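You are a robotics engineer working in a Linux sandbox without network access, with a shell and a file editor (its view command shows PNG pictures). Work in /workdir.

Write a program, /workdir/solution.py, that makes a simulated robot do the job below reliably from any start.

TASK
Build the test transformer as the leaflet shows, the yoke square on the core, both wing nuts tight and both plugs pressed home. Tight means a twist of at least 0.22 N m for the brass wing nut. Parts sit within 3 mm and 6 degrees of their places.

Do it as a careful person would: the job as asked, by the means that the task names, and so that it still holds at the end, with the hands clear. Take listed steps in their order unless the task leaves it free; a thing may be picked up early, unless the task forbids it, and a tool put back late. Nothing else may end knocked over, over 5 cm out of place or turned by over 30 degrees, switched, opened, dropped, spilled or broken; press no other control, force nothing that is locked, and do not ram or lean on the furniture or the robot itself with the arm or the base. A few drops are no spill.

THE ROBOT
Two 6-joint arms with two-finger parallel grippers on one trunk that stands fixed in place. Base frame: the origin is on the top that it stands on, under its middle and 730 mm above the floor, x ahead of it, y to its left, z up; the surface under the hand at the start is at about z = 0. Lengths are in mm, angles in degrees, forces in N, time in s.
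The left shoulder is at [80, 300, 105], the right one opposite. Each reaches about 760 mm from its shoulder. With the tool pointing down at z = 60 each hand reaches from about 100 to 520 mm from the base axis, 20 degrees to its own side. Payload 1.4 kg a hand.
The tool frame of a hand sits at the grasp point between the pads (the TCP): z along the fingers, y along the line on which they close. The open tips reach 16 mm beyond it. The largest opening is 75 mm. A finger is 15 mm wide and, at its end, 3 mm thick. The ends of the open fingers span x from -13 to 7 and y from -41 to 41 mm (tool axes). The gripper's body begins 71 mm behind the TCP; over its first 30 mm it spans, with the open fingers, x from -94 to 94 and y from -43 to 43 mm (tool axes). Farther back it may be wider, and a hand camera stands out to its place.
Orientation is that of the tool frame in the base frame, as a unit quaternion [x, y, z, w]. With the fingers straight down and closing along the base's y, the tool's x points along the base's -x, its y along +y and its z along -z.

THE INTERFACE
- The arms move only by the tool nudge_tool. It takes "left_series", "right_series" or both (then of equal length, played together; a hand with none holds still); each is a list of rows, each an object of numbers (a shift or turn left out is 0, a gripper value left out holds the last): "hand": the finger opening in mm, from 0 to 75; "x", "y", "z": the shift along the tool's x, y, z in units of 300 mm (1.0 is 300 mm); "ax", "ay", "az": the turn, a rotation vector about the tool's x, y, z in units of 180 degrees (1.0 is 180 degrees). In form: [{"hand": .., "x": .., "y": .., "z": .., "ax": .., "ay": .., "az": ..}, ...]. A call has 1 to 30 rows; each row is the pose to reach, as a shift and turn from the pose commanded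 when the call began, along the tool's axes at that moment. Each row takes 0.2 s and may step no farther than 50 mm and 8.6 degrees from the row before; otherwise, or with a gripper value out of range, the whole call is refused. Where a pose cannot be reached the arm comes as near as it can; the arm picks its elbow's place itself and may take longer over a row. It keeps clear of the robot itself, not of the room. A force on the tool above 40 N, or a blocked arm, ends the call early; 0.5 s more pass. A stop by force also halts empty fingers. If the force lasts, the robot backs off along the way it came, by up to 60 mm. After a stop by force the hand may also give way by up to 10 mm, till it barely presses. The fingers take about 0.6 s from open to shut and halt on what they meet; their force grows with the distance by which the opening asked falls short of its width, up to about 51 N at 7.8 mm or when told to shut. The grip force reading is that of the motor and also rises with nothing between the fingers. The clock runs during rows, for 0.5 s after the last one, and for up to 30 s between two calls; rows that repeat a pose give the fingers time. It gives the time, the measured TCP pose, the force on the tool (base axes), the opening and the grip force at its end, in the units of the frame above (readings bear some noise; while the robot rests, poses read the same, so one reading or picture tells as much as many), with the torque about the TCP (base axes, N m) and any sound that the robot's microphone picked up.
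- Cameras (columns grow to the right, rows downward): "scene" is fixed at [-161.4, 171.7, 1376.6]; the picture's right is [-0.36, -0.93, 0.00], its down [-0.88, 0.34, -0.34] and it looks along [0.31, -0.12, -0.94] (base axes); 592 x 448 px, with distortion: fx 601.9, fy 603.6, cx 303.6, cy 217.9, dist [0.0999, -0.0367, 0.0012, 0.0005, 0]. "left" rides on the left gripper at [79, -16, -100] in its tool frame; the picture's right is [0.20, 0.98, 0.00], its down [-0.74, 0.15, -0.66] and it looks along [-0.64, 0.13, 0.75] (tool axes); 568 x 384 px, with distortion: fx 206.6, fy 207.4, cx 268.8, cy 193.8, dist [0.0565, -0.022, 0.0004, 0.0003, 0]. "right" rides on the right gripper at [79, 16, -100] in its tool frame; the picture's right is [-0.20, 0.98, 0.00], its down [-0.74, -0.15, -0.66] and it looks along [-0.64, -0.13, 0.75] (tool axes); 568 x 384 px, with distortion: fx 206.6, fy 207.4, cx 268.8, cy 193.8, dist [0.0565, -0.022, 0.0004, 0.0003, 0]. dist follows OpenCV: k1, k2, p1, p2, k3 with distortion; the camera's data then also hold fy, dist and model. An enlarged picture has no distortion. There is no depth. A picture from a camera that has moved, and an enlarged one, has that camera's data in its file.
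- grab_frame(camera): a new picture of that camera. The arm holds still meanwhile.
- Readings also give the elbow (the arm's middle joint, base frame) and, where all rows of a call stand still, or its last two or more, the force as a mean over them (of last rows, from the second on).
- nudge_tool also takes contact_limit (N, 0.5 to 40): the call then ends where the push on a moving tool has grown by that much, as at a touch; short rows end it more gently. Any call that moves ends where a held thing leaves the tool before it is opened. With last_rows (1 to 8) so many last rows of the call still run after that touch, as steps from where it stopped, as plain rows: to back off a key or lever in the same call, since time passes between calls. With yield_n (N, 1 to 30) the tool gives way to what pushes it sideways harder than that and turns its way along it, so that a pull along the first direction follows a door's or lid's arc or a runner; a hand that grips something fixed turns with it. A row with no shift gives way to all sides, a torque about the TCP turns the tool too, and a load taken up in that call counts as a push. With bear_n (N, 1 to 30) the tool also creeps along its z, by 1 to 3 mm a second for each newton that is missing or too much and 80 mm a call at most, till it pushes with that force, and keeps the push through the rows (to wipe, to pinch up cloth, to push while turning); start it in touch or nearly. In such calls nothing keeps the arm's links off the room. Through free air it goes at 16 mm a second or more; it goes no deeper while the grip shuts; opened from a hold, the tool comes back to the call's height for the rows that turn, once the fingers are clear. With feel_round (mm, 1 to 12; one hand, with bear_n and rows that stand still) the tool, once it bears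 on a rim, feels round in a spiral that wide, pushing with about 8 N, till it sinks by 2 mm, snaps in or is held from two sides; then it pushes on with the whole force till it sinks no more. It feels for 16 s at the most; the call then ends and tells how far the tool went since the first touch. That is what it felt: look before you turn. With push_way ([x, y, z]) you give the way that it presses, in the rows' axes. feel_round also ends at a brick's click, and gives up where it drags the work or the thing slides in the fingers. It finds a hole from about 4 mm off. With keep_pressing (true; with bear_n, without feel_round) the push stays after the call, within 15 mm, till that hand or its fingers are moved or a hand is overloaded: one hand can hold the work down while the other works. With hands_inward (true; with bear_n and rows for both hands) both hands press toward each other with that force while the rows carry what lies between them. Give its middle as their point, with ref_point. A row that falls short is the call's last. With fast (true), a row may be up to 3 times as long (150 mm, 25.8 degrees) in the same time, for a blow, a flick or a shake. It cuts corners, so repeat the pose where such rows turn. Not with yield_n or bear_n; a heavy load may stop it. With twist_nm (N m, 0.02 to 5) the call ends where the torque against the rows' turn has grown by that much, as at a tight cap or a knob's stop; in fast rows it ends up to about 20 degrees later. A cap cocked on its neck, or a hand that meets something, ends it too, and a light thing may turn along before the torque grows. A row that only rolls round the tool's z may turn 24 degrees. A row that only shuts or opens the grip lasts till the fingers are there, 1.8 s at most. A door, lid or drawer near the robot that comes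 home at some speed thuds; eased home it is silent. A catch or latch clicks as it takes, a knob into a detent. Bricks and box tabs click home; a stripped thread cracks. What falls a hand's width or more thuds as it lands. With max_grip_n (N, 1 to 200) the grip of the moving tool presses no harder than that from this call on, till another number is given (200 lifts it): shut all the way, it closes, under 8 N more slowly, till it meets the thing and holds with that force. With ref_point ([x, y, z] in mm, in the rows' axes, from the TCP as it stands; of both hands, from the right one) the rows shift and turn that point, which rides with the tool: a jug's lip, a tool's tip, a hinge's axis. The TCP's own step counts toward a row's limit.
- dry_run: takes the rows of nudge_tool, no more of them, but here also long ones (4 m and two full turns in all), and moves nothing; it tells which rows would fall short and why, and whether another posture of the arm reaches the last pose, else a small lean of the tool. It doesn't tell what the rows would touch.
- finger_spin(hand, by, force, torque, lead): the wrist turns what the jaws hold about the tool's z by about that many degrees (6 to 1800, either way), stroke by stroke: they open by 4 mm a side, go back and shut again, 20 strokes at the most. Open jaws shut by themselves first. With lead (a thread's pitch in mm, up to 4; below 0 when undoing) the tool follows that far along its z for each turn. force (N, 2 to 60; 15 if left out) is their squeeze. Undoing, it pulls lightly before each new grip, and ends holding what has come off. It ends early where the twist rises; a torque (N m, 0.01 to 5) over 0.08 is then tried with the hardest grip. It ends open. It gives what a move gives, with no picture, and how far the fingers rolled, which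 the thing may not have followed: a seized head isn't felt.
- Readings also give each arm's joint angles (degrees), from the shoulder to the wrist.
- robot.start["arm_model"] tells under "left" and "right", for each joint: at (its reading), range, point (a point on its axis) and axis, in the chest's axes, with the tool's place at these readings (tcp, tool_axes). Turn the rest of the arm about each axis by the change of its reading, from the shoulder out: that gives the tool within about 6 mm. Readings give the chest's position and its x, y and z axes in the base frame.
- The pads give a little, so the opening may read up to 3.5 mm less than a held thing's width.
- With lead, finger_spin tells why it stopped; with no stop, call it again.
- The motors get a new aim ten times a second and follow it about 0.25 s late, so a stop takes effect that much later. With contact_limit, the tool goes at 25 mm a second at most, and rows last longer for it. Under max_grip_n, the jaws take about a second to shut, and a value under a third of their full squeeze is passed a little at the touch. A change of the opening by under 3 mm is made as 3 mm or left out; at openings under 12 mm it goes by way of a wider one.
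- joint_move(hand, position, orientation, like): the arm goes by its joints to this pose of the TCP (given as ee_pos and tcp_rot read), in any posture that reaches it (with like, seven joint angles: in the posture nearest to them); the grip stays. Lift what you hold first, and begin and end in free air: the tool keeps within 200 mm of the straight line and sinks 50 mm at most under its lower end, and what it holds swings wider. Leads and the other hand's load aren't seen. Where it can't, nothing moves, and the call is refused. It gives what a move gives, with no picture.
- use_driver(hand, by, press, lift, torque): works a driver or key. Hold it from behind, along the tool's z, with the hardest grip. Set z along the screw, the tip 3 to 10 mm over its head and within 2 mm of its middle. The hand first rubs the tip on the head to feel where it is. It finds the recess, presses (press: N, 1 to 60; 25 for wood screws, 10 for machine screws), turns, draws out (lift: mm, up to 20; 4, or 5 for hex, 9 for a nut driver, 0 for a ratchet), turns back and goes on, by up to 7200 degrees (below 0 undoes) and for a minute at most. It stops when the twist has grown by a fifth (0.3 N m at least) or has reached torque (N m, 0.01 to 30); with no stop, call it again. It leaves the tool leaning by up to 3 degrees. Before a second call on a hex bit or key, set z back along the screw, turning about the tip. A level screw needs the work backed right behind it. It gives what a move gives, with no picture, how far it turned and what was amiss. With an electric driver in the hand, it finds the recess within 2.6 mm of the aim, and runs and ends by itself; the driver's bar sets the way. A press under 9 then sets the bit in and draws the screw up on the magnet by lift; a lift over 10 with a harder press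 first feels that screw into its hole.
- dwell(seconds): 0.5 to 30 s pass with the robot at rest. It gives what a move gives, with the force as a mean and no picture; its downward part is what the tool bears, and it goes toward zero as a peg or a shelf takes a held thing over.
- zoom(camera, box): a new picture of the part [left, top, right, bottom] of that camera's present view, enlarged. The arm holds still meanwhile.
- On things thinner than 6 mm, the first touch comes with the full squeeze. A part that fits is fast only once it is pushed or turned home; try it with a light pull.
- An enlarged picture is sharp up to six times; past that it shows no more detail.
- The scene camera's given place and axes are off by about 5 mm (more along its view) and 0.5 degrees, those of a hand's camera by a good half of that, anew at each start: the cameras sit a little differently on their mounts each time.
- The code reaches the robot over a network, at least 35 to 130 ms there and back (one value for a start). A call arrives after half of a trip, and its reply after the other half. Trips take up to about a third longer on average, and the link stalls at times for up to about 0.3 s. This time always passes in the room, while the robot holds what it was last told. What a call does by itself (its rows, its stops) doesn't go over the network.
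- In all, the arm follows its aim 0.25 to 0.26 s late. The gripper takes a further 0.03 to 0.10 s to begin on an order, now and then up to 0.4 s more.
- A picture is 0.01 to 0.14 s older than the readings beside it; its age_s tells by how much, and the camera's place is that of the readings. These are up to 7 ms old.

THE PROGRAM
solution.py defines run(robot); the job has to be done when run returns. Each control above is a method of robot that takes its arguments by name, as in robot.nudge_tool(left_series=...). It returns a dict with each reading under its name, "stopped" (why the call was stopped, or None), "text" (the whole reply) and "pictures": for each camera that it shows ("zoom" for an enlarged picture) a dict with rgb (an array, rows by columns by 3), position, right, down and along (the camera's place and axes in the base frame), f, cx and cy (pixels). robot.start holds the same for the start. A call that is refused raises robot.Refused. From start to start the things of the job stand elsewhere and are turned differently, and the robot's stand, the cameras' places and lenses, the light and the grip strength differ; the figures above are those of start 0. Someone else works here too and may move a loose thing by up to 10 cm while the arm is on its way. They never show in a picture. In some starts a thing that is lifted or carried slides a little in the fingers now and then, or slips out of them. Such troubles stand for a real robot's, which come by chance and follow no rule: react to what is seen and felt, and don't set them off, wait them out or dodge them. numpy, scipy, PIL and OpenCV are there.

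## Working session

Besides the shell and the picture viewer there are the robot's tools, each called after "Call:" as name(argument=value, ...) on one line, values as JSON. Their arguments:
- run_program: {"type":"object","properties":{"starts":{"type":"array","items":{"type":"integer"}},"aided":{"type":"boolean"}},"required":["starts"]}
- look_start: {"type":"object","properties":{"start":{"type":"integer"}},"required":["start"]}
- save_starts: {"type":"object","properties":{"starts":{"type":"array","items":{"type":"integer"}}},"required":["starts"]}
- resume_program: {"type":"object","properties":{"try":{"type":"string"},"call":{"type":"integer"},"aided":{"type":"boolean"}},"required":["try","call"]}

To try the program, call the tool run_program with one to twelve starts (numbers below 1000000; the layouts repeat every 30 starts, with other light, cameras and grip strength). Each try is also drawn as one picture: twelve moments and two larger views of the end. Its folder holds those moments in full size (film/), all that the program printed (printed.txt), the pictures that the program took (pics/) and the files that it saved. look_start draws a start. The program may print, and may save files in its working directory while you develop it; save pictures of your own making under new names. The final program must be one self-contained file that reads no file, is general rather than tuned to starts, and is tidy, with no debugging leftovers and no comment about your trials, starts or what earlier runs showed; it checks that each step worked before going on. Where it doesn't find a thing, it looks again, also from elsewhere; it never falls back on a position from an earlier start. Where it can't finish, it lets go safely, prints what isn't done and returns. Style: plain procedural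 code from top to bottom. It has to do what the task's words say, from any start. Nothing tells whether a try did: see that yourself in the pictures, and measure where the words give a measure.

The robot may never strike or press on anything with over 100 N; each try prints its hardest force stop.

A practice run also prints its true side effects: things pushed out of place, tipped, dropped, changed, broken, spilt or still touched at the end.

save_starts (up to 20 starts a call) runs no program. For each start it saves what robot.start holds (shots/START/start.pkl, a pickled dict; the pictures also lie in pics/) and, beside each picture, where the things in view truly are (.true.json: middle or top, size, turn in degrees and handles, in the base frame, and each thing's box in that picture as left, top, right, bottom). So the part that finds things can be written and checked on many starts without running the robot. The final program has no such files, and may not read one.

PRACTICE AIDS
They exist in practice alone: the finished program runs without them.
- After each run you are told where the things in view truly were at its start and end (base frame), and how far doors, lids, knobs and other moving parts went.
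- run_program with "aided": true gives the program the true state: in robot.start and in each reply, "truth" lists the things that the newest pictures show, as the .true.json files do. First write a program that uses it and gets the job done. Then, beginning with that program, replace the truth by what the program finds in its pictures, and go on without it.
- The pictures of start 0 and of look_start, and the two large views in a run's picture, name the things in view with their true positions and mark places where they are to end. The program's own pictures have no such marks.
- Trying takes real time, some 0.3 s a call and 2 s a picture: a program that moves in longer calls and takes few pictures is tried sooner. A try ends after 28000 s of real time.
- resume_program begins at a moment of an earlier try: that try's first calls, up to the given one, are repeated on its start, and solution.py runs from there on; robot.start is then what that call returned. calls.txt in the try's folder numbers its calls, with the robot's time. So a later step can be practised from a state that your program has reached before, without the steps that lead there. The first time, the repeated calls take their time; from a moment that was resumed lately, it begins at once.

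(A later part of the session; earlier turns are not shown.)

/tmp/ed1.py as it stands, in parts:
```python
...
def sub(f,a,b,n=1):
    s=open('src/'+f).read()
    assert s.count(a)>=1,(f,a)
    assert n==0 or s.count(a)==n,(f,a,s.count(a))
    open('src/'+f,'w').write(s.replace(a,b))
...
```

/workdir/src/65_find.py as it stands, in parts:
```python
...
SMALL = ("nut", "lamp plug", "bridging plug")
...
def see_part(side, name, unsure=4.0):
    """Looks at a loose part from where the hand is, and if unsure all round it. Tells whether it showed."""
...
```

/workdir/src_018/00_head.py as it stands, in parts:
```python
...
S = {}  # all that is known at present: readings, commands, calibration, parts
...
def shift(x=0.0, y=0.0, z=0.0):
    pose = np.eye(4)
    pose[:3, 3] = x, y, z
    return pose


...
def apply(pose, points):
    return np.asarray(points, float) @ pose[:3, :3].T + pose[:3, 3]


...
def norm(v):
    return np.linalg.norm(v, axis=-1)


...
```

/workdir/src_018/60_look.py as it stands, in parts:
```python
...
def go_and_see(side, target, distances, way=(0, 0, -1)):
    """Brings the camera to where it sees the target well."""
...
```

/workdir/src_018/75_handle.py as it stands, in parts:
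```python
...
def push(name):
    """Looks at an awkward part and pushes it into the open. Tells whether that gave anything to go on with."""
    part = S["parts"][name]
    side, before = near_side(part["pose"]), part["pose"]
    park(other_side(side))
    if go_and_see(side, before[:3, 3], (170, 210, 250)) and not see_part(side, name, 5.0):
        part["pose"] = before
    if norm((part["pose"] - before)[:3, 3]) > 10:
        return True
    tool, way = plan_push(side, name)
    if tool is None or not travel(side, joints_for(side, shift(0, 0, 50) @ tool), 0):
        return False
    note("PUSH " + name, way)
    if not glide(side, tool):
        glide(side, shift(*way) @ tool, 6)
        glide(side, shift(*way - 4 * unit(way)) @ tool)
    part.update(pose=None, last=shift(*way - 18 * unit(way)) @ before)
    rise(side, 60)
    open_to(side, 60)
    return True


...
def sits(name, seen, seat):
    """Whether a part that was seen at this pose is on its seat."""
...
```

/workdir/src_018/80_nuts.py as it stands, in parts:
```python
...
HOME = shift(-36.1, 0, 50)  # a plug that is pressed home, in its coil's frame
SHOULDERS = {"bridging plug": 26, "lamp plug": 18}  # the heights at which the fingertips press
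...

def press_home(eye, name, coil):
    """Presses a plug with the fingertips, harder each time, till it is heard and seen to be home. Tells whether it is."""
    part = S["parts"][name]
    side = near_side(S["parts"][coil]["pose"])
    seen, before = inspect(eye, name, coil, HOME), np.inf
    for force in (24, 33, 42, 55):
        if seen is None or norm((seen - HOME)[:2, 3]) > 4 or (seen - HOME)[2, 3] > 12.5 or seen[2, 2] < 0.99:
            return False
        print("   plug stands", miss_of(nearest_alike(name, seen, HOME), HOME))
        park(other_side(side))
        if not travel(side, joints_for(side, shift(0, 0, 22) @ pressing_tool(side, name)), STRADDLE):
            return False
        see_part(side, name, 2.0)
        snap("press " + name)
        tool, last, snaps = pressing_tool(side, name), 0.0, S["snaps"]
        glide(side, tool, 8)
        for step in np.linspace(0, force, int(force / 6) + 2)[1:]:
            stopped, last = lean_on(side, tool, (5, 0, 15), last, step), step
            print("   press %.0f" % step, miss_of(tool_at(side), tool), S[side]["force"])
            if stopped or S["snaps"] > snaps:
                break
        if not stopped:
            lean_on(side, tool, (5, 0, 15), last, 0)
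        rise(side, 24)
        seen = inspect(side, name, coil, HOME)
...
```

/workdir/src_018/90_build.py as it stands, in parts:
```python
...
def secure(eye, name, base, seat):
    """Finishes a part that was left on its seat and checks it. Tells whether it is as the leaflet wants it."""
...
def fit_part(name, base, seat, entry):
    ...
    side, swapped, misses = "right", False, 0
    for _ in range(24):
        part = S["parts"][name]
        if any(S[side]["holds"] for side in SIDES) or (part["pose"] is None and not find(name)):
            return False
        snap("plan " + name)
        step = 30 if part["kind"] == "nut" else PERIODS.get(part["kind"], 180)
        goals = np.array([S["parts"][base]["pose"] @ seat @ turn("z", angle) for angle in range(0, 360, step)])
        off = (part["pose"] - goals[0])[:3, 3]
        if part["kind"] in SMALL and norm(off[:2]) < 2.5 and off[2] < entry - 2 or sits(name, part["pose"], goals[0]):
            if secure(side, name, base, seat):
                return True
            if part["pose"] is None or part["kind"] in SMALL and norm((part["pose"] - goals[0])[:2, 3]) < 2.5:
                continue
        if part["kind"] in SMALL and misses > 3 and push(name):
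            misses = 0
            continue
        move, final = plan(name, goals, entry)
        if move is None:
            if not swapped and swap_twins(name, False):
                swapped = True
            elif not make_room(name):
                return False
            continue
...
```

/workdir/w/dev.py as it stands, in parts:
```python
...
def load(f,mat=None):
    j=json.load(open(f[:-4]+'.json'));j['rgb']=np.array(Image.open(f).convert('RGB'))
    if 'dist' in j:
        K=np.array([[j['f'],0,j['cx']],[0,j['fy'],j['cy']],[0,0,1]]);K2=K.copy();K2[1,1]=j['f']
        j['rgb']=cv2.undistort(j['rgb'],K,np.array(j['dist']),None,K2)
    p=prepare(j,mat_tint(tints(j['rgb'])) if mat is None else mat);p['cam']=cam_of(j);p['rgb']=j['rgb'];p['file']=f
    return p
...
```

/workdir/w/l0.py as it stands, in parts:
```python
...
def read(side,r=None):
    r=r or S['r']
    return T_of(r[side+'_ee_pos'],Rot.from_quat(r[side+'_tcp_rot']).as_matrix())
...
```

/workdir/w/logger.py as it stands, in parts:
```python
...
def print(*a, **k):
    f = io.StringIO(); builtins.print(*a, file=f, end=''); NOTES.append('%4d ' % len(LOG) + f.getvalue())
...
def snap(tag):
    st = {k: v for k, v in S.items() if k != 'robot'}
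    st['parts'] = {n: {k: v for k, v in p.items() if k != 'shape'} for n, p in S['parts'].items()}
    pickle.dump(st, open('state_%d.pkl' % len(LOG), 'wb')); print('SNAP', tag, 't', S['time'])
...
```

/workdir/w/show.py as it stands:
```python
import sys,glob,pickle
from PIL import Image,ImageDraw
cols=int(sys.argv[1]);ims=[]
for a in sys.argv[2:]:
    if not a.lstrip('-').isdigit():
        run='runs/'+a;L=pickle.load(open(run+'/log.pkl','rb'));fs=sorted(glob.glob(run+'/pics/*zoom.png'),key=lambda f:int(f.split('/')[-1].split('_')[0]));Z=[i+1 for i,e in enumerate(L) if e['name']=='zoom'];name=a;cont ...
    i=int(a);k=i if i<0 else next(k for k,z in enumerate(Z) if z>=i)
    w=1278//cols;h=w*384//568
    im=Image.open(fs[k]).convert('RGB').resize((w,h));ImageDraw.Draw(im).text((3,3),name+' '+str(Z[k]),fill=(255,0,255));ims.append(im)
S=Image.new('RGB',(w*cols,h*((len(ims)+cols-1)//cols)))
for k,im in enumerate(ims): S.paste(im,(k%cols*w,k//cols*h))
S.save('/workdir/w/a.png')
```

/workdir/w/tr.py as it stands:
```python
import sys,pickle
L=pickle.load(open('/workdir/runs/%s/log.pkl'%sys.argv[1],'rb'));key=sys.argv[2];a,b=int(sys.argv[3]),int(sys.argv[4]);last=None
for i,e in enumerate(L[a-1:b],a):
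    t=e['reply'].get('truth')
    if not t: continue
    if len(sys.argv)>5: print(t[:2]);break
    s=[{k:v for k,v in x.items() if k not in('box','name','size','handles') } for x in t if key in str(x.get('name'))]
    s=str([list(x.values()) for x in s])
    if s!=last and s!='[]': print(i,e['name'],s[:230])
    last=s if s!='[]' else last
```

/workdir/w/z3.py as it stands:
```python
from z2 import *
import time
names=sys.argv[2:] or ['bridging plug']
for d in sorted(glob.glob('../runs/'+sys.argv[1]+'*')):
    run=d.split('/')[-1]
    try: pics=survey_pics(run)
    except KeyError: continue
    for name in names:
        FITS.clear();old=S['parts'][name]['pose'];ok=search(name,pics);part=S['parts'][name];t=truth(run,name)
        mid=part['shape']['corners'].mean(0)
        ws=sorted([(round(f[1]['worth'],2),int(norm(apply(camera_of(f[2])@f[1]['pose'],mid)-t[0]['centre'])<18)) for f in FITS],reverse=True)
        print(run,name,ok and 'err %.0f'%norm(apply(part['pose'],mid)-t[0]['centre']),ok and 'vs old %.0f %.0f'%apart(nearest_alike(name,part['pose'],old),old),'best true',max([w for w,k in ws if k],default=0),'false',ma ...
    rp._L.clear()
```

```bash
cd /workdir/w; sed -i "s/ok and 'vs old/ok and old is not None and 'vs old/" z3.py; time python3 z3.py '018'; awk '$1>=335 && $1<=372' ../runs/018_start56/notes.txt | cut -c1-170
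```

```text
018_start112 bridging plug err 3 vs old 0 0 best true 0.88 false 0.38
018_start49 bridging plug err 6 vs old 0 0 best true 0.98 false 0.43
018_start50 bridging plug err 20 vs old 0 0 best true 0.61 false 0.84
018_start53 bridging plug err 10 vs old 0 0 best true 0.96 false 0.63
018_start54 bridging plug err 4 vs old 224 175 best true 1.02 false 0.64
018_start56 bridging plug err 4 vs old 0 0 best true 0.99 false 0.94
018_start57 bridging plug err 4 vs old 1 3 best true 0.98 false 0.63
018_start59 bridging plug err 3 vs old 0 0 best true 0.85 false 0.47
018_start61 bridging plug err 8 vs old 0 1 best true 0.88 false 0
018_start65 bridging plug err 2 vs old 0 0 best true 0.93 false 0.55
018_start66 bridging plug err 7 vs old 0 0 best true 0.93 false 0.7
018_start76 bridging plug err 5 vs old 0 0 best true 0.83 false 0.41
 336  596.6 see right nut met 0.71 like 0.93 seen 1.00 n 249
 337    at part [-0.67 -0.72 -0.81  0.05 -0.15 -0.12] 1.0
 338    closed right nut 33.0 of 34
 340  601.8 held right nut met 0.77 like 0.92 seen 0.89 n 205
 340    moved in hand [-2.8 -0.3  0.5 -0.2  1.9 -0.1]
 342  604.8 held right nut met 0.78 like 0.76 seen 0.88 n 208
 342    moved in hand [-0.2 -0.   0.2  0.1  0.   0. ]
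 342 SNAP over right nut t 604.8
 343  604.8 stand met 0.77 like 0.59 seen 0.65 n 284
 344  604.8 pair right nut met 0.78 like 0.76 seen 0.88 n 152
 344  604.8 pair stand met 0.77 like 0.41 seen 0.14 n 192
 344    dab 0 miss [ 1.78 -2.64 20.16 -0.26 -0.3   0.23] height 20.3 entry 7.5
 346  608.8 pair right nut met 0.77 like 0.74 seen 0.88 n 158
 346  608.8 pair stand met 0.43 like 0.17 seen 0.10 n 171
 347  608.8 held right nut met 0.79 like 0.67 seen 0.88 n 183
 347    moved in hand [ 0.2  0.1  0.1  0.2  1.1 -0.1]
 348  608.8 pair right nut met 0.77 like 0.74 seen 0.88 n 158
 348  608.8 pair stand met 0.43 like 0.14 seen 0.09 n 174
 349  608.8 stand met 0.75 like 0.54 seen 0.61 n 272
 350  608.8 pair right nut met 0.77 like 0.74 seen 0.88 n 158
 350  608.8 pair stand met 0.44 like 0.15 seen 0.10 n 172
 351  608.8 held right nut met 0.75 like 0.66 seen 0.88 n 188
 351    moved in hand [ 0.2  0.  -0.2 -0.2  0.4  0.1]
 352  608.8 pair right nut met 0.78 like 0.75 seen 0.88 n 158
 352  608.8 pair stand met 0.44 like 0.17 seen 0.10 n 167
 354  617.1 stand met 0.93 like 0.33 seen 0.04 n 246
 355  617.1 pair right nut met 0.09 like 0.00 seen 0.00 n 32
 356  617.1 held right nut met 0.78 like 0.67 seen 0.88 n 189
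 356    moved in hand [ 0.2 -0.  -0.  -0.   0.  -0. ]
 357  617.1 pair right nut met 0.06 like 0.00 seen 0.00 n 32
 357  617.1 WENT WRONG place right nut
 360  624.6 held right nut met 0.76 like 0.75 seen 0.87 n 189
 360    moved in hand [-0.1 -0.   0.2  0.6 -1.7 -0.2]
 362  627.7 held right nut met 0.80 like 0.92 seen 0.87 n 210
 362    moved in hand [-0.1 -0.1  0.2 -0.1 -0.2  0.1]
 363    borne 1.0 [-0.84 -0.4   3.03  0.01  0.14 -0.2 ]
 368  637.8 FOLLOW STAND 0.8281786941580757 [-0.06 -1.02  0.    0.    0.   -0.04]
 368 SNAP plan right nut t 637.8
 368    sits? right nut [ 108.   -121.39 -150.5     0.      0.     79.52]
 368  637.8 PLAN right nut right True tilt 15 > 15 width 34 to [ 293.17 -142.39  160.5 ]
 370  646.9 search right nut met 0.90 like 0.89 seen 1.00 n 128
 372  650.6 see right nut met 0.74 like 0.93 seen 1.00 n 255
real	1m2.373s
user	1m0.854s
sys	0m0.825s
```

```bash
cd /workdir; python3 w/show.py 3 018_start56 344 346 349 354 355 357 018_start65 283 286 294; awk '$1>=275 && $1<=297' runs/018_start65/notes.txt | cut -c1-140; sed -n '/^def viewpoints/,/^def see_stand/p' src/60_look.py
```

```text
 275  488.7 twist 15.0 turned -12.56 0.3 33.4 [-2.8  0.7  0.3] leeway 4.2
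 276  489.9 twist 18.5 turned -15.60 0.37 33.4 [-1.8 -0.3  0.9] leeway 4.1
 277  491.0 twist 22.0 turned -19.23 0.39 33.4 [-2.1  1.5  0. ] leeway 3.2
 278  492.2 twist 25.5 turned -22.21 0.4 33.4 [-2.6 -0.1  0.6] leeway 2.8
 279  493.4 twist 29.0 turned -26.48 0.32 33.3 [-1.8  0.2 -0.2] leeway 2.1
 280  494.5 twist 32.5 turned -30.45 0.27 33.1 [-2.5  0.6 -0.6] leeway 1.8
 281  495.7 twist 36.0 turned -34.99 0.09 32.9 [-2.3  1.1  0.7] leeway 1.0
 284  498.0 nut on stud met 0.82 like 0.93 seen 0.89 n 165
 284    nut at [ -0.49  89.56 152.97] axis [0.01 0.   1.  ] yaw 37
 284  498.0 DONE left nut
 284 SNAP plan right nut t 498.0
 284    sits? right nut [  75.32 -237.85 -142.33   37.51  -91.73   61.92]
 284  498.0 PLAN right nut right False tilt 5 > 61 width 11 to [ 279.34 -261.26   15.74]
 286  503.2 SETTLE right True [-0.03 -0.03  0.03 -0.06  0.1  -0.12]
 288  505.6 search right nut met 0.83 like 0.85 seen 1.00 n 125
 290  508.9 see right nut met 0.74 like 0.90 seen 1.00 n 217
 291    at part [-0.47 -0.64 -0.92  0.13 -0.39 -0.01] 0.9
 292    closed right nut 10.3 of 11
 294  513.7 held right nut met 0.79 like 0.90 seen 0.51 n 82
 294    moved in hand [-3.5 -0.2 -1.9 -0.4  5.1  0.6]
 296  519.0 held right nut met 0.88 like 0.82 seen 0.51 n 80
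 296    moved in hand [ 0.1  0.1 -0.2 -0.  -0.3  0.3]
 296  519.0 WENT WRONG place right nut
 297  519.0 held right nut met 0.89 like 0.81 seen 0.51 n 72
 297    moved in hand [ 0. -0. -0. -0. -0.  0.]
def viewpoints(side, target, distances, way=(0, 0, -1)):
    """Joint angles from which the camera has the target clear of the fingers, best first.

    Best is to look along the given way from the first distance, with little travel.
    """
    arm = S[side]
    heading = bearing(target - SHOULDER[side][:3, 3])
    turns = np.array([pointing(heading + h, t) for h in range(-120, 121, 20) for t in range(-30, 61, 6)])
    poses, costs = [], []
    for rank, distance in enumerate(distances):
        for above in (16, 23, 30):
            sight = turn("x", above)[:3, 2] * distance
            tools = turns.copy()
            tools[:, :3, 3] = target - turns[:, :3, :3] @ apply(arm["mount"], sight)
            slant = np.degrees(np.arccos(np.clip(turns[:, :3, :3] @ arm["mount"][:3, :3] @ unit(sight) @ way, -1, 1)))
            poses.append(tools)
            costs.append(np.maximum(slant, 12) + 8 * rank)
    joints = joints_for(side, np.vstack(poses))
    costs = np.concatenate(costs) + 0.15 * np.abs(joints - arm["joints"]).max(1)
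    balls, things = moving_balls(side), obstacles(side)
    usable = np.flatnonzero(leeway(side, joints) > 1)
    for k in usable[np.argsort(costs[usable])]:
        tool = tool_at(side, joints[k])
        if apply(tool, balls[:, :3])[:, 2].min() > S["headroom"] and arm_gap(side, joints[k], balls, things) > 18:
            yield joints[k]


def go_and_see(side, target, distances, way=(0, 0, -1)):
    """Brings the camera to where it sees the target well."""
    for _, joints in zip(range(4), viewpoints(side, np.asarray(target, float), distances, way)):
        if travel(side, joints):
            return True
    return False
```

View /workdir/w/a.png

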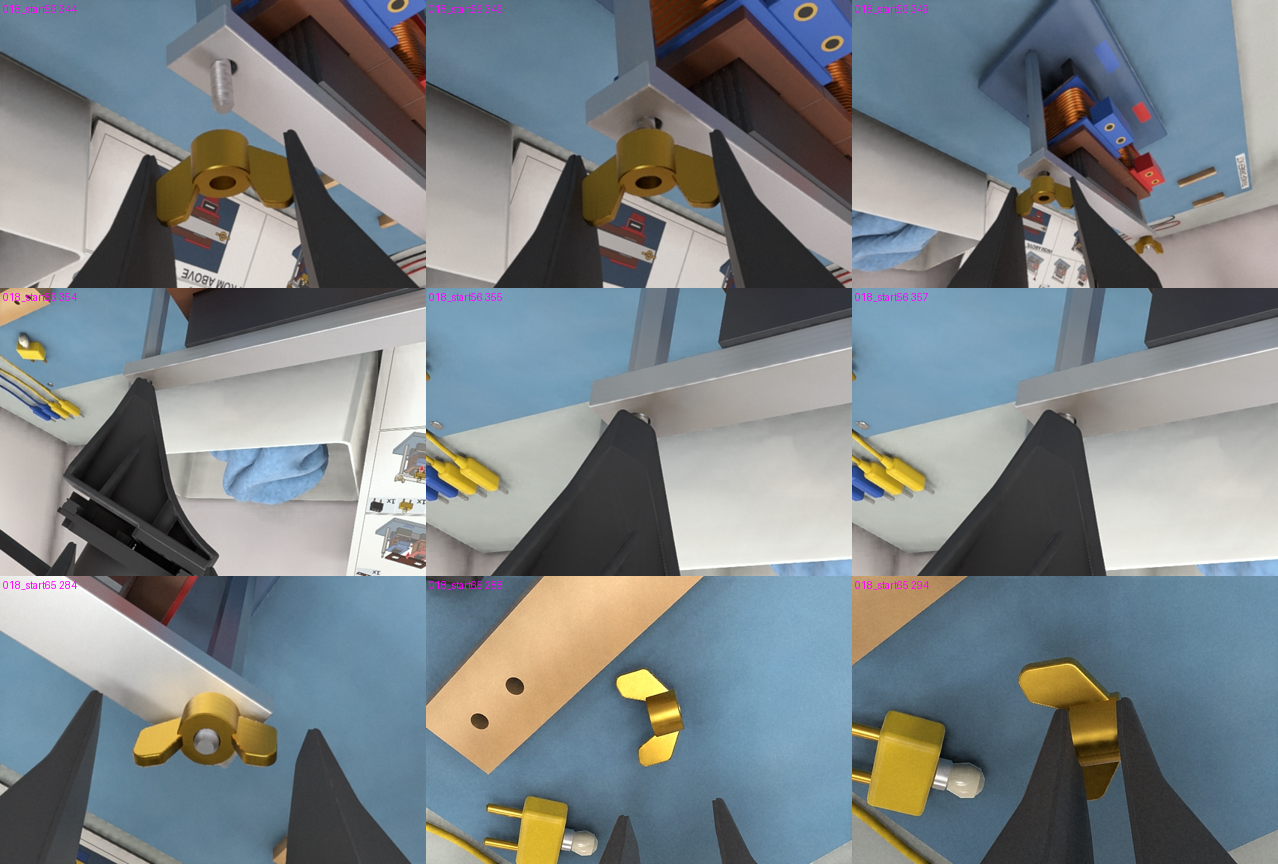

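```bash
cd /workdir/w; cat v10.py; awk '$1>=440 && $1<=530' ../runs/018_start56/notes.txt | grep -v "met 0.[6-9]\|moved in" | cut -c1-150; python3 tr.py 018_start56 stand 440 600 2>/dev/null| cut -c1-100 || true; cd ..;  python3 w/tr.py 018_start56 stand 440 600 | cut -c1-100
```

```text
from rp import *
import dev,time,sys
dev.note=lambda *a,**k:None
dev.print=lambda *a,**k:None
run,first,last=sys.argv[1],int(sys.argv[2]),int(sys.argv[3]);shown=list(map(int,sys.argv[4:]));ims=[]
state(run,first);L=log(run);side=[s for s in SIDES if S[s]['holds']][0];name=S[side]['holds']
_,base,seat,entry=[s for s in STEPS if s[0]==name][0]
seat=nearest_alike(S['parts'][name]['kind'],seat,inv(S['parts'][base]['pose'])@held_pose(side))
g0=S[side]['grip'];NM={'bridging plug':'bridging plug','lamp plug':'lamp plug','red coil':'red coil','blue coil':'blue coil','bar':'clamp bar','yoke':'iron yoke','stand':'transformer stand'}
T={}
for call in range(first+1,last+1):
    e=L[call-1]
    for t in e['reply'].get('truth',[]): T[t['name']]=t
    if e['name']!='zoom': continue
    s,eye=feed(run,call);FITS.clear()
    if call==first+1 or L[call]['name']=='zoom': see_stand(eye);continue
    place=compare(side,eye,base,seat)
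    if place is None: print(call,None);continue
    c=S['parts'][name]['shape']['corners'].mean(0)
    low=camera_of(FITS[-1][2])@FITS[-1][1]['pose']
    print(call,'miss',miss_of(held_pose(side),place).round(1),'grip',to_six(shift(0,0,-8)@S[side]['grip']@inv(g0)@shift(0,0,8)).round(1),'base',miss_of(low,S['parts'][base]['pose']).round(1),T.get(NM[name],{}).get('centre'),T.get(NM[name],{}).get('tilt'))
    if call in shown: ims.append(cv2.resize(draw(FITS,s,2),(639,432),interpolation=cv2.INTER_AREA))
while len(ims)%2: ims.append(ims[0]*0)
if ims: Image.fromarray(np.vstack([np.hstack(ims[i:i+2]) for i in range(0,len(ims),2)])).save('a.png')
 441 SNAP plan bridging plug t 804.0
 441    sits? bridging plug [ -51.36 -426.62 -102.5    -0.31  -90.      0.31]
 441  804.0 PLAN bridging plug right True tilt 50 > 40 width 32 to [258.02 -10.2  119.  ]
 443  807.9 search bridging plug met 1.00 like 0.88 seen 1.00 n 90
 444  812.0 STOPPED out of reach
 445  812.8 SETTLE right True [-0.03 -0.21  0.   -0.05  0.04  0.05]
 446  814.2 WENT WRONG pick bridging plug
 446 SNAP plan bridging plug t 814.2
 446    sits? bridging plug [ -50.22 -427.8  -100.99   -0.78  -89.92    0.59]
 446  814.2 PLAN bridging plug right False tilt 15 > 15 width 32 to [210.54 123.17  16.5 ]
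 451    at part [ 0.07  0.11 -1.11 -0.23  0.25 -0.08] 1.1
 452    closed bridging plug 31.2 of 32
 458    borne 1.0 [ 0.84  0.8   4.4   0.37 -0.01 -0.15]
 461 SNAP plan bridging plug t 844.2
 461    sits? bridging plug [ -47.48  133.37 -102.5    -0.31  -90.      0.31]
 461  844.2 PLAN bridging plug left True tilt 50 > 40 width 32 to [258.02 -10.2  119.  ]
 463  850.8 SETTLE left True [ 0.11 -0.01  0.17 -0.13 -0.05 -0.04]
 468    at part [-0.45 -0.59  0.81  0.26 -0.37 -0.1 ] -0.2
 469    closed bridging plug 31.2 of 32
 473 SNAP over bridging plug t 869.7
 475    dab 0 miss [ 0.4   0.89 20.25 -0.13 -0.3   0.12] height 20.3 entry 8
 477    dab 1 miss [-0.16 -0.16  3.99 -0.71 -0.17  0.01] height 4.2 entry 8
 479    pushed in 4 [-0.03 -0.47  3.66 -0.28  1.59  0.02] [0.  2.2 4. ] read 3.1
 481    pushed in 8 [-1.28 -0.14  1.04 -0.71  0.62 -0.18] [ 0.2 -1.7  7.6] read 1.0
 483  878.9 pair red coil met 0.55 like 0.40 seen 0.07 n 99
 483    pushed in 12 [-1.15 -0.01 -3.56 -0.3   0.9  -0.15] [ 0.8  1.3 12.4] read -3.4
 488  884.1 pair bridging plug met 1.00 like 0.81 seen 1.00 n 111
 488    plug stands [ 0.54 -0.42  5.52 -0.89 -0.56  0.1 ]
 490 SNAP press bridging plug t 890.8
 492    press 5 [0.13 0.08 1.27 0.19 0.18 0.11] [ 0.3 -0.5  4.7]
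 493    press 10 [-1.37  1.18  0.01 -0.15  0.39  0.02] [0.3 1.  7.1]
 494    press 14 [-1.97  0.6  -0.9   0.35  0.66 -0.09] [-0.2  1.7 13.4]
 495    press 19 [-2.57  1.41 -2.28  0.32  0.77  0.02] [-0.5 -0.4 18.7]
 496    press 24 [-3.05  3.35 -8.06  1.14  1.16  0.  ] [-2.   2.2 21.1]
 499    proud 2.7016356786946645
 499 SNAP plan bridging plug t 901.0
 499    sits? bridging plug [  2.6    0.72  -4.3    0.39 -10.05   0.77]
 499  901.0 PLAN bridging plug left True tilt 30 > 20 width 32 to [258.28 -10.2  119.  ]
 504    at part [-0.05 -0.33  0.06 -0.    0.05 -0.03] -0.0
 505    closed bridging plug 31.5 of 32
 507  911.1 held bridging plug met 0.55 like 0.53 seen 0.94 n 108
 507  911.1 WENT WRONG place bridging plug
 512    borne 1.0 [-2.3   0.8   4.75 -0.03 -0.14 -0.03]
 517  926.9 FOLLOW STAND 0.8714733542319749 [-7.82 -4.33  0.    0.    0.    3.8 ]
 519  933.7 search bridging plug met 1.00 like 0.72 seen 1.00 n 27
 519 SNAP plan bridging plug t 933.7
 519    sits? bridging plug [ 59.35 174.58 -93.22   0.3    1.11  -4.72]
 519  933.7 PLAN bridging plug left True tilt 15 > 15 width 13 to [247.73 -16.99 119.  ]
 524    at part [ 0.51 -0.33 -0.31  0.26  0.14 -0.27] 0.2
 525    closed bridging plug 12.2 of 13
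 529 SNAP over bridging plug t 953.2
455 nudge_tool [[[295.0, -50.0, 89.0], -90.0, 0, [10.0, 168.0]]]
508 nudge_tool [[[293.0, -54.0, 92.0], -88.0, 2, [10.0, 175.0]]]
510 nudge_tool [[[289.0, -54.0, 89.0], -86.0, 0, [10.0, 168.0]]]
455 nudge_tool [[[295.0, -50.0, 89.0], -90.0, 0, [10.0, 168.0]]]
508 nudge_tool [[[293.0, -54.0, 92.0], -88.0, 2, [10.0, 175.0]]]
510 nudge_tool [[[289.0, -54.0, 89.0], -86.0, 0, [10.0, 168.0]]]
```

```bash
cd /workdir; awk '$1>=488 && $1<=512' runs/018_start56/notes.txt | grep "met\|HEARD\|moved" | cut -c1-120; python3 w/tr.py 018_start56 bridging 484 512 | cut -c1-100;  python3 w/tr.py 018_start56 "red coil" 484 512 | cut -c1-100; python3 w/show.py 3 018_start56 488 490 499 501 503 507; python3 - <<'E'
import pickle
L=pickle.load(open('/workdir/runs/018_start56/log.pkl','rb'))
for i in range(494,512):
    r=L[i]['reply']
    if 'left_ft_force' in r: print(i+1,r['left_ee_pos'],r['left_ft_force'],r['left_grip_width'])
E
```

```text
 488  884.1 pair bridging plug met 1.00 like 0.81 seen 1.00 n 111
 488  884.1 pair red coil met 0.78 like 0.34 seen 0.02 n 182
 490  890.8 see bridging plug met 0.79 like 0.93 seen 0.96 n 116
 499  901.0 pair bridging plug met 0.74 like 0.91 seen 0.96 n 97
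 499  901.0 pair red coil met 0.81 like 0.88 seen 0.43 n 277
 501  903.7 search bridging plug met 0.86 like 0.91 seen 0.97 n 72
 503  905.7 see bridging plug met 0.74 like 0.83 seen 0.95 n 125
 507  911.1 held bridging plug met 0.55 like 0.53 seen 0.94 n 108
 507  911.1 held bridging plug met 0.73 like 0.56 seen 0.90 n 91
 507    moved in hand [ -0.2   0.2   1.4   0.2 -16.8  -0.5]
 509  913.0 held bridging plug met 0.75 like 0.54 seen 0.89 n 93
 509    moved in hand [ 0.4 -1.4  0.3  0.  -2.1 -0.1]
 511  917.6 held bridging plug met 0.81 like 0.92 seen 0.95 n 135
 511    moved in hand [ 1.1  0.8 -5.8  0.  14.   0.2]
484 nudge_tool [[[259.0, -8.0, 123.0], 90.0, 0, [103.0, 144.0]]]
486 nudge_tool [[[260.0, -8.0, 123.0], 90.0, 0, [103.0, 144.0]]]
491 nudge_tool [[[260.0, -8.0, 123.0], 90.0, 1, [103.0, 144.0]]]
492 nudge_tool [[[259.0, -8.0, 123.0], 90.0, 0, [103.0, 144.0]]]
493 nudge_tool [[[258.0, -8.0, 123.0], 90.0, 2, [102.0, 143.0]]]
494 nudge_tool [[[258.0, -8.0, 122.0], 90.0, 2, [102.0, 143.0]]]
495 nudge_tool [[[258.0, -8.0, 122.0], 90.0, 3, [101.0, 142.0]]]
496 nudge_tool [[[258.0, -8.0, 121.0], 90.0, 3, [100.0, 142.0]]]
497 nudge_tool [[[260.0, -8.0, 121.0], 90.0, 1, [100.0, 142.0]]]
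506 nudge_tool [[[260.0, -10.0, 125.0], 90.0, 5, [103.0, 147.0]]]
508 nudge_tool [[[258.0, -15.0, 130.0], 92.0, 7, [107.0, 152.0]]]
510 nudge_tool [[[304.0, 159.0, 87.0], 89.0, 16, [65.0, 109.0]]]
512 nudge_tool [[[308.0, 160.0, 31.0], 89.0, 2, [10.0, 52.0]]]
484 nudge_tool [[[287.0, -8.0, 87.0], -90.0, 0, [62.0, 112.0]]]
493 nudge_tool [[[287.0, -8.0, 87.0], -90.0, 1, [61.0, 113.0]]]
497 nudge_tool [[[287.0, -8.0, 87.0], -90.0, 0, [62.0, 112.0]]]
506 nudge_tool [[[286.0, -8.0, 89.0], -90.0, 2, [63.0, 116.0]]]
508 nudge_tool [[[284.0, -12.0, 94.0], -88.0, 4, [66.0, 122.0]]]
510 nudge_tool [[[278.0, -12.0, 87.0], -86.0, 0, [62.0, 112.0]]]
495 [256.9, -6.7, 159.1] [-0.5, -0.4, 18.7] 16.9
496 [256.4, -4.8, 153.3] [-2.0, 2.2, 21.1] 16.9
497 [260.4, -7.4, 161.1] [0.4, -1.7, 5.4] 16.9
498 [260.2, -6.3, 183.6] [0.0, 1.7, -2.0] 16.9
500 [260.6, -7.2, 197.5] [-0.3, 3.5, -2.6] 45.0
502 [258.7, -8.2, 166.4] [0.3, -1.2, 2.5] 45.0
504 [260.7, -9.3, 138.8] [-0.1, -0.2, 1.8] 45.0
505 [260.4, -9.1, 138.6] [-0.1, -1.1, 2.4] 31.5
506 [260.6, -10.3, 143.7] [0.1, 3.8, -19.9] 31.5
508 [258.7, -16.3, 149.1] [-3.2, 6.7, -20.0] 31.7
510 [307.3, 160.4, 102.4] [0.5, -0.3, 1.6] 31.5
512 [307.5, 159.4, 45.5] [0.4, 0.1, 7.6] 31.5
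```

View /workdir/w/a.png

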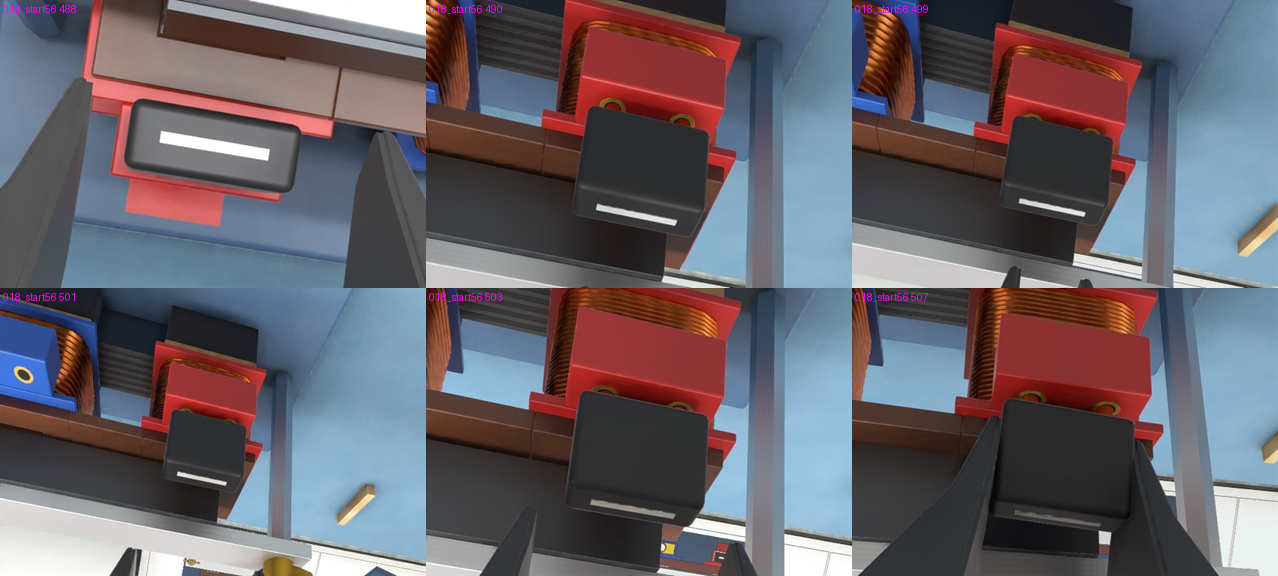

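```bash
cd /workdir; python3 - <<'E'
exec(open('/tmp/ed1.py').read().split('# 1 match')[0])
sub('80_nuts.py','''def press_home(eye''','''def started(pose, end):
    """Whether a nut or a plug at this pose is on the stud or in the sockets where it is to end."""
    x, y, z = (pose - end)[:3, 3]
    return np.hypot(x, y) < 4.5 and pose[2, 2] > 0.9 and z < (12.5 if pose[2, 2] > 0.99 else 7)


def press_home(eye''')
sub('80_nuts.py','''        if seen is None or norm((seen - HOME)[:2, 3]) > 4 or (seen - HOME)[2, 3] > 12.5 or seen[2, 2] < 0.99:
''','''        if seen is None or not started(seen, HOME):
''')
sub('80_nuts.py','''        see_part(side, name, 2.0)
        snap("press " + name)
''','''        see_part(side, name, 2.0)
        home, middle = S["parts"][coil]["pose"] @ HOME, (0, 0, SHOULDERS[name] / 2)
        part["pose"] = shift(*apply(part["pose"], middle) - apply(home, middle)) @ home  # the sockets hold it upright
        snap("press " + name)
''')
sub('90_build.py','''        off = (part["pose"] - goals[0])[:3, 3]
        if part["kind"] in SMALL and norm(off[:2]) < 2.5 and off[2] < entry - 2 or sits(name, part["pose"], goals[0]):
            if secure(side, name, base, seat):
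                return True
            if part["pose"] is None or part["kind"] in SMALL and norm((part["pose"] - goals[0])[:2, 3]) < 2.5:
                continue
        if part["kind"] in SMALL and misses > 3 and push(name):
''','''        small, end = part["kind"] in SMALL, shift(0, 0, -7) @ goals[0]
        if started(part["pose"], end) if small else sits(name, part["pose"], goals[0]):
            if secure(side, name, base, seat):
                return True
            if part["pose"] is None or small and started(part["pose"], end):
                continue
        if small and misses > 3 and push(name):
''')
sub('75_handle.py','''    if go_and_see(side, before[:3, 3], (170, 210, 250)) and not see_part(side, name, 5.0):
        part["pose"] = before
    if norm(''','''    if go_and_see(side, before[:3, 3], (170, 210, 250)) and not see_part(side, name, 5.0):
        part["refuted"].append(before[:3, 3])
        part["pose"] = before if sum(norm(before[:3, 3] - place) < 15 for place in part["refuted"]) > 2 else None
    if part["pose"] is None or norm(''')
E
cd w; python3 v10.py 018_start56 342 352 344 346 | cut -c1-200
```

```text
Traceback (most recent call last):
  File "/workdir/w/v10.py", line 21, in <module>
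    print(call,'miss',miss_of(held_pose(side),place).round(1),'grip',to_six(shift(0,0,-8)@S[side]['grip']@inv(g0)@shift(0,0,8)).round(1),'base',miss_of(low,S['parts'][base]['pose']).round(1),T.get(NM[name],{}).get('centre'),T.get(NM[name],{}).get('tilt'))
                                                                                                                                                                                                     ~~^^^^^^
KeyError: 'right nut'
```

View /workdir/w/a.png

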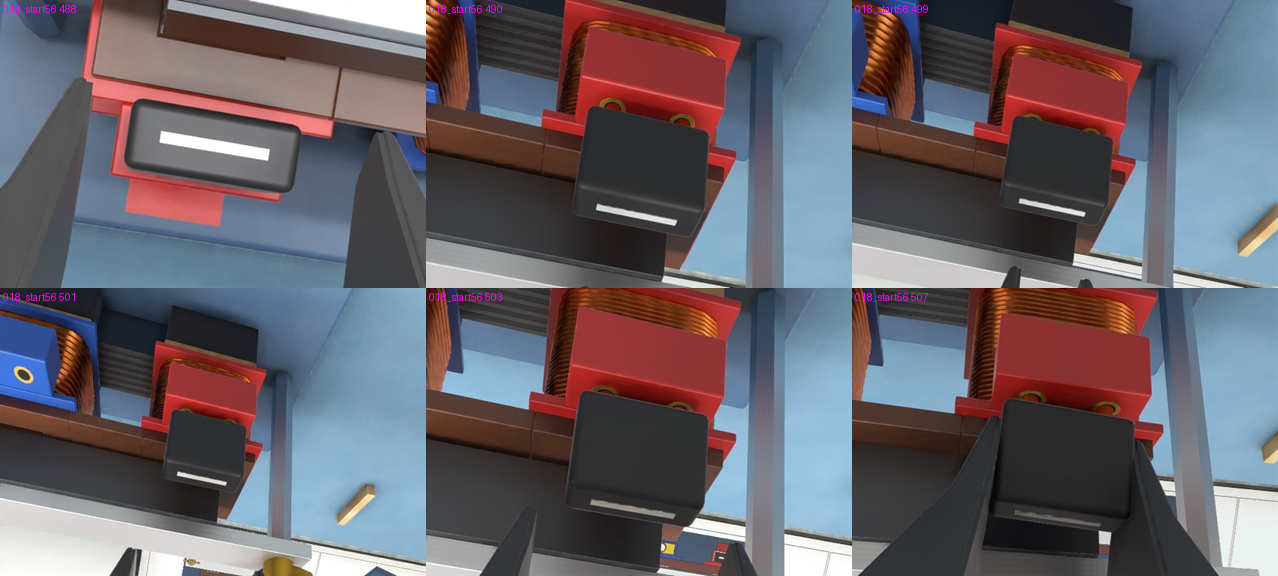

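```bash
cd /workdir/w; sed -i "s/NM\[name\]/NM.get(name)/g; s/    if place is None: print(call,None);continue/    if place is None:\n        print(call,None)\n        if call in shown: ims.append(cv2.resize(draw(FITS[:2],s,2),(639,432),interpolation=cv2.INTER_AREA))\n        continue/" v10.py; python3 v10.py 018_start56 342 346 344 346 | cut -c1-200
```

```text
344 miss [ 1.6 -2.9 20.3 -0.4 -0.2 60.3] grip [ 0.1  0.  -0.2  0.1  0.3 -0.1] base [-0.   2.5 -0.5  0.1  0.1 -0.2] None None
```

View /workdir/w/a.png

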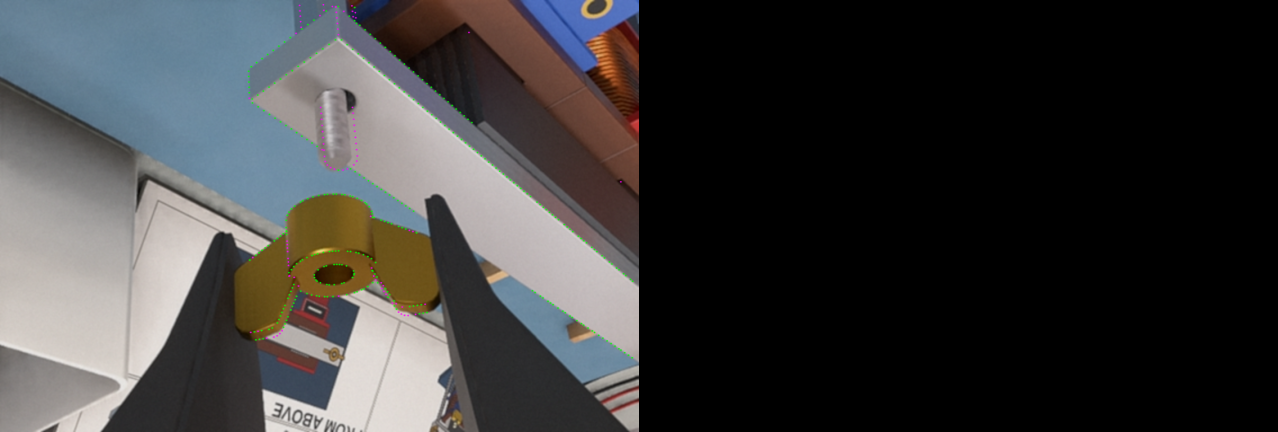

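```bash
cd /workdir; grep -h -A1 "pair \(left\|right\) nut" runs/01[568]*/notes.txt | grep "pair stand" | awk '{print int($6*20)/20}' | sort -n | uniq -c | tr '\n' ';'; echo; for f in runs/01[568]*/notes.txt; do awk '/SNAP over (left|right) nut/{n=1;d=0;next} n&&/dab/{d++} n&&/(borne|WENT)/{printf "%d%s ",d,($0~/WENT/)?"!":""; n=0}' $f; done; echo; awk '$1>=215 && $1<=232' runs/018_start53/notes.txt | cut -c1-120
```

```text
      4 0.4;      1 0.55;     11 0.6;     29 0.65;     38 0.7;     25 0.75;     17 0.8;      7 0.85;      5 0.9;
3 2 2 2 2 2 3 6 2 3 2 2 2 3 2 4 2 5 6 2 3 2 2 2 2 2 2 2 2 2 2 2 2 2 3 2 2 2 2 4 2 2 2 1! 2 2 3 3 2 2 3 2 2 2 2 
 217  395.6 search left nut met 0.78 like 0.83 seen 0.96 n 99
 217    elsewhere (np.float64(9.030768363551097), np.float64(35.52051159969512))
 217  395.6 WENT WRONG pick left nut
 217 SNAP plan left nut t 395.6
 217    sits? left nut [  72.79 -262.8  -143.91  -34.51   87.75    3.22]
 217  395.6 PLAN left nut right False tilt 15 > 60 width 11 to [ 346.73 -276.41   15.74]
 219  400.5 search left nut met 0.78 like 0.88 seen 1.00 n 131
 221  404.5 see left nut met 0.71 like 0.91 seen 0.86 n 186
 222  406.4 makes up for [-0.02 -1.38  0.81]
 223    at part [ 0.3   0.9  -0.09 -0.1  -0.12  0.16] -0.0
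 224    closed left nut 10.3 of 11
 226  410.7 held left nut met 0.45 like 0.86 seen 0.47 n 84
 226  410.7 held left nut met 0.77 like 0.86 seen 0.57 n 88
 226    moved in hand [-1.8 -0.  -1.5  0.6 13.3 -0.5]
 228  414.8 held left nut met 0.84 like 0.82 seen 0.56 n 89
 228    moved in hand [-0.1 -0.   0.3  0.1 -0.6  0.1]
 228  414.8 WENT WRONG place left nut
 229  414.8 held left nut met 0.82 like 0.82 seen 0.55 n 77
 229    moved in hand [-0.2 -0.1  0.4  0.1 -0.2  0. ]
 231  418.8 held left nut met 0.79 like 0.89 seen 0.55 n 85
 231    moved in hand [ 0.1  0.  -0.2  0.   0.4 -0.1]
 232    borne 1.0 [-0.12 -0.96  3.4  -0.15 -0.13 -0.06]
```

```bash
cd /workdir; awk '$1>=305 && $1<=322' runs/018_start66/notes.txt | cut -c1-120; python3 w/tr.py 018_start66 nut 300 325 | cut -c1-90; grep -n "^def things_around" -A14 src/40_room.py
```

```text
 305  535.1 WEDGED 10.7
 306  535.1 held left nut met 0.80 like 0.88 seen 0.57 n 81
 306    moved in hand [-0.1 -0.1  0.4 -0.1 -0.7 -0. ]
 308  537.0 held left nut met 0.82 like 0.87 seen 0.56 n 88
 308    moved in hand [-0.  -0.   0.  -0.1  0.2  0.1]
 309    borne 1.0 [-0.65  0.07  2.16  0.25 -0.01  0.29]
 313  544.5 WEDGED 11.5
 314  544.5 held left nut met 0.50 like 0.85 seen 0.62 n 86
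 314    moved in hand [ 0.9  0.9 -0.8 -0.2 -2.9  0.3]
 316  548.9 held left nut met 0.46 like 0.85 seen 0.62 n 93
 316  548.9 held left nut met 0.43 like 0.85 seen 0.62 n 93
 317    borne 1.0 [ 0.1  -1.47  3.41  0.07 -0.29  0.04]
 321  556.9 DONE right nut
 321 SNAP plan bridging plug t 556.9
 321    sits? bridging plug [  98.55 -390.42 -102.99   21.6    88.83  -21.03]
 321  556.9 PLAN bridging plug right False tilt 14 > 15 width 32 to [259.86 122.02  16.5 ]
300 zoom [[[331.0, -223.0, 72.0], 89.0, 92, [59.0, 85.0]], [[332.0, -350.0, 17.0], 103.0, 
301 nudge_tool [[[332.0, -223.0, 18.0], 89.0, 92, [4.0, 31.0]], [[332.0, -350.0, 17.0], 10
303 nudge_tool [[[339.0, -223.0, 18.0], 88.0, 92, [4.0, 31.0]], [[332.0, -350.0, 17.0], 10
304 nudge_tool [[[338.0, -223.0, 77.0], 88.0, 92, [64.0, 91.0]], [[332.0, -350.0, 17.0], 1
305 nudge_tool [[[332.0, -223.0, 78.0], 89.0, 92, [65.0, 91.0]], [[332.0, -350.0, 17.0], 1
307 nudge_tool [[[332.0, -223.0, 73.0], 89.0, 92, [60.0, 87.0]], [[332.0, -350.0, 17.0], 1
309 nudge_tool [[[332.0, -223.0, 18.0], 89.0, 92, [4.0, 31.0]], [[332.0, -350.0, 17.0], 10
310 nudge_tool [[[333.0, -223.0, 18.0], 89.0, 92, [4.0, 31.0]], [[332.0, -350.0, 17.0], 10
311 nudge_tool [[[339.0, -223.0, 18.0], 89.0, 92, [4.0, 31.0]], [[332.0, -350.0, 17.0], 10
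312 nudge_tool [[[339.0, -223.0, 77.0], 88.0, 92, [63.0, 90.0]], [[332.0, -350.0, 17.0], 1
313 nudge_tool [[[332.0, -222.0, 76.0], 82.0, 93, [63.0, 90.0]], [[332.0, -350.0, 17.0], 1
314 zoom [[[332.0, -222.0, 77.0], 82.0, 93, [63.0, 90.0]], [[332.0, -350.0, 17.0], 103.0, 
315 nudge_tool [[[338.0, -220.0, 73.0], 171.0, 86, [57.0, 88.0]], [[332.0, -350.0, 17.0], 
317 nudge_tool [[[338.0, -221.0, 18.0], -179.0, 91, [4.0, 32.0]], [[332.0, -350.0, 17.0], 
318 nudge_tool [[[338.0, -221.0, 18.0], -179.0, 91, [5.0, 32.0]], [[332.0, -350.0, 17.0], 
319 nudge_tool [[[339.0, -221.0, 17.0], -178.0, 90, [4.0, 30.0]], [[332.0, -350.0, 17.0], 
60:def things_around(but=None):
61-    """The room, and then all things in it but one, as obstacles: (model, the inverse of its pose)."""
62-    return [(ROOM, inv(board_pose()))] + [(part["shape"], inv(part["pose"])) for name, part in S["parts"].items()
63-                                          if part["pose"] is not None and name != but]
64-
65-
66-def arm_obstacles(side):
67-    frames = true_chain(side, S[side]["joints"])
68-    return [(FOREARM, inv(frames[2])), (WRIST, inv(frames[3])), (HAND, inv(frames[6]))]
69-
70-
71-def obstacles(side):
72-    """All that an arm has to keep clear of."""
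73-    return things_around() + arm_obstacles(other_side(side))
74-
```

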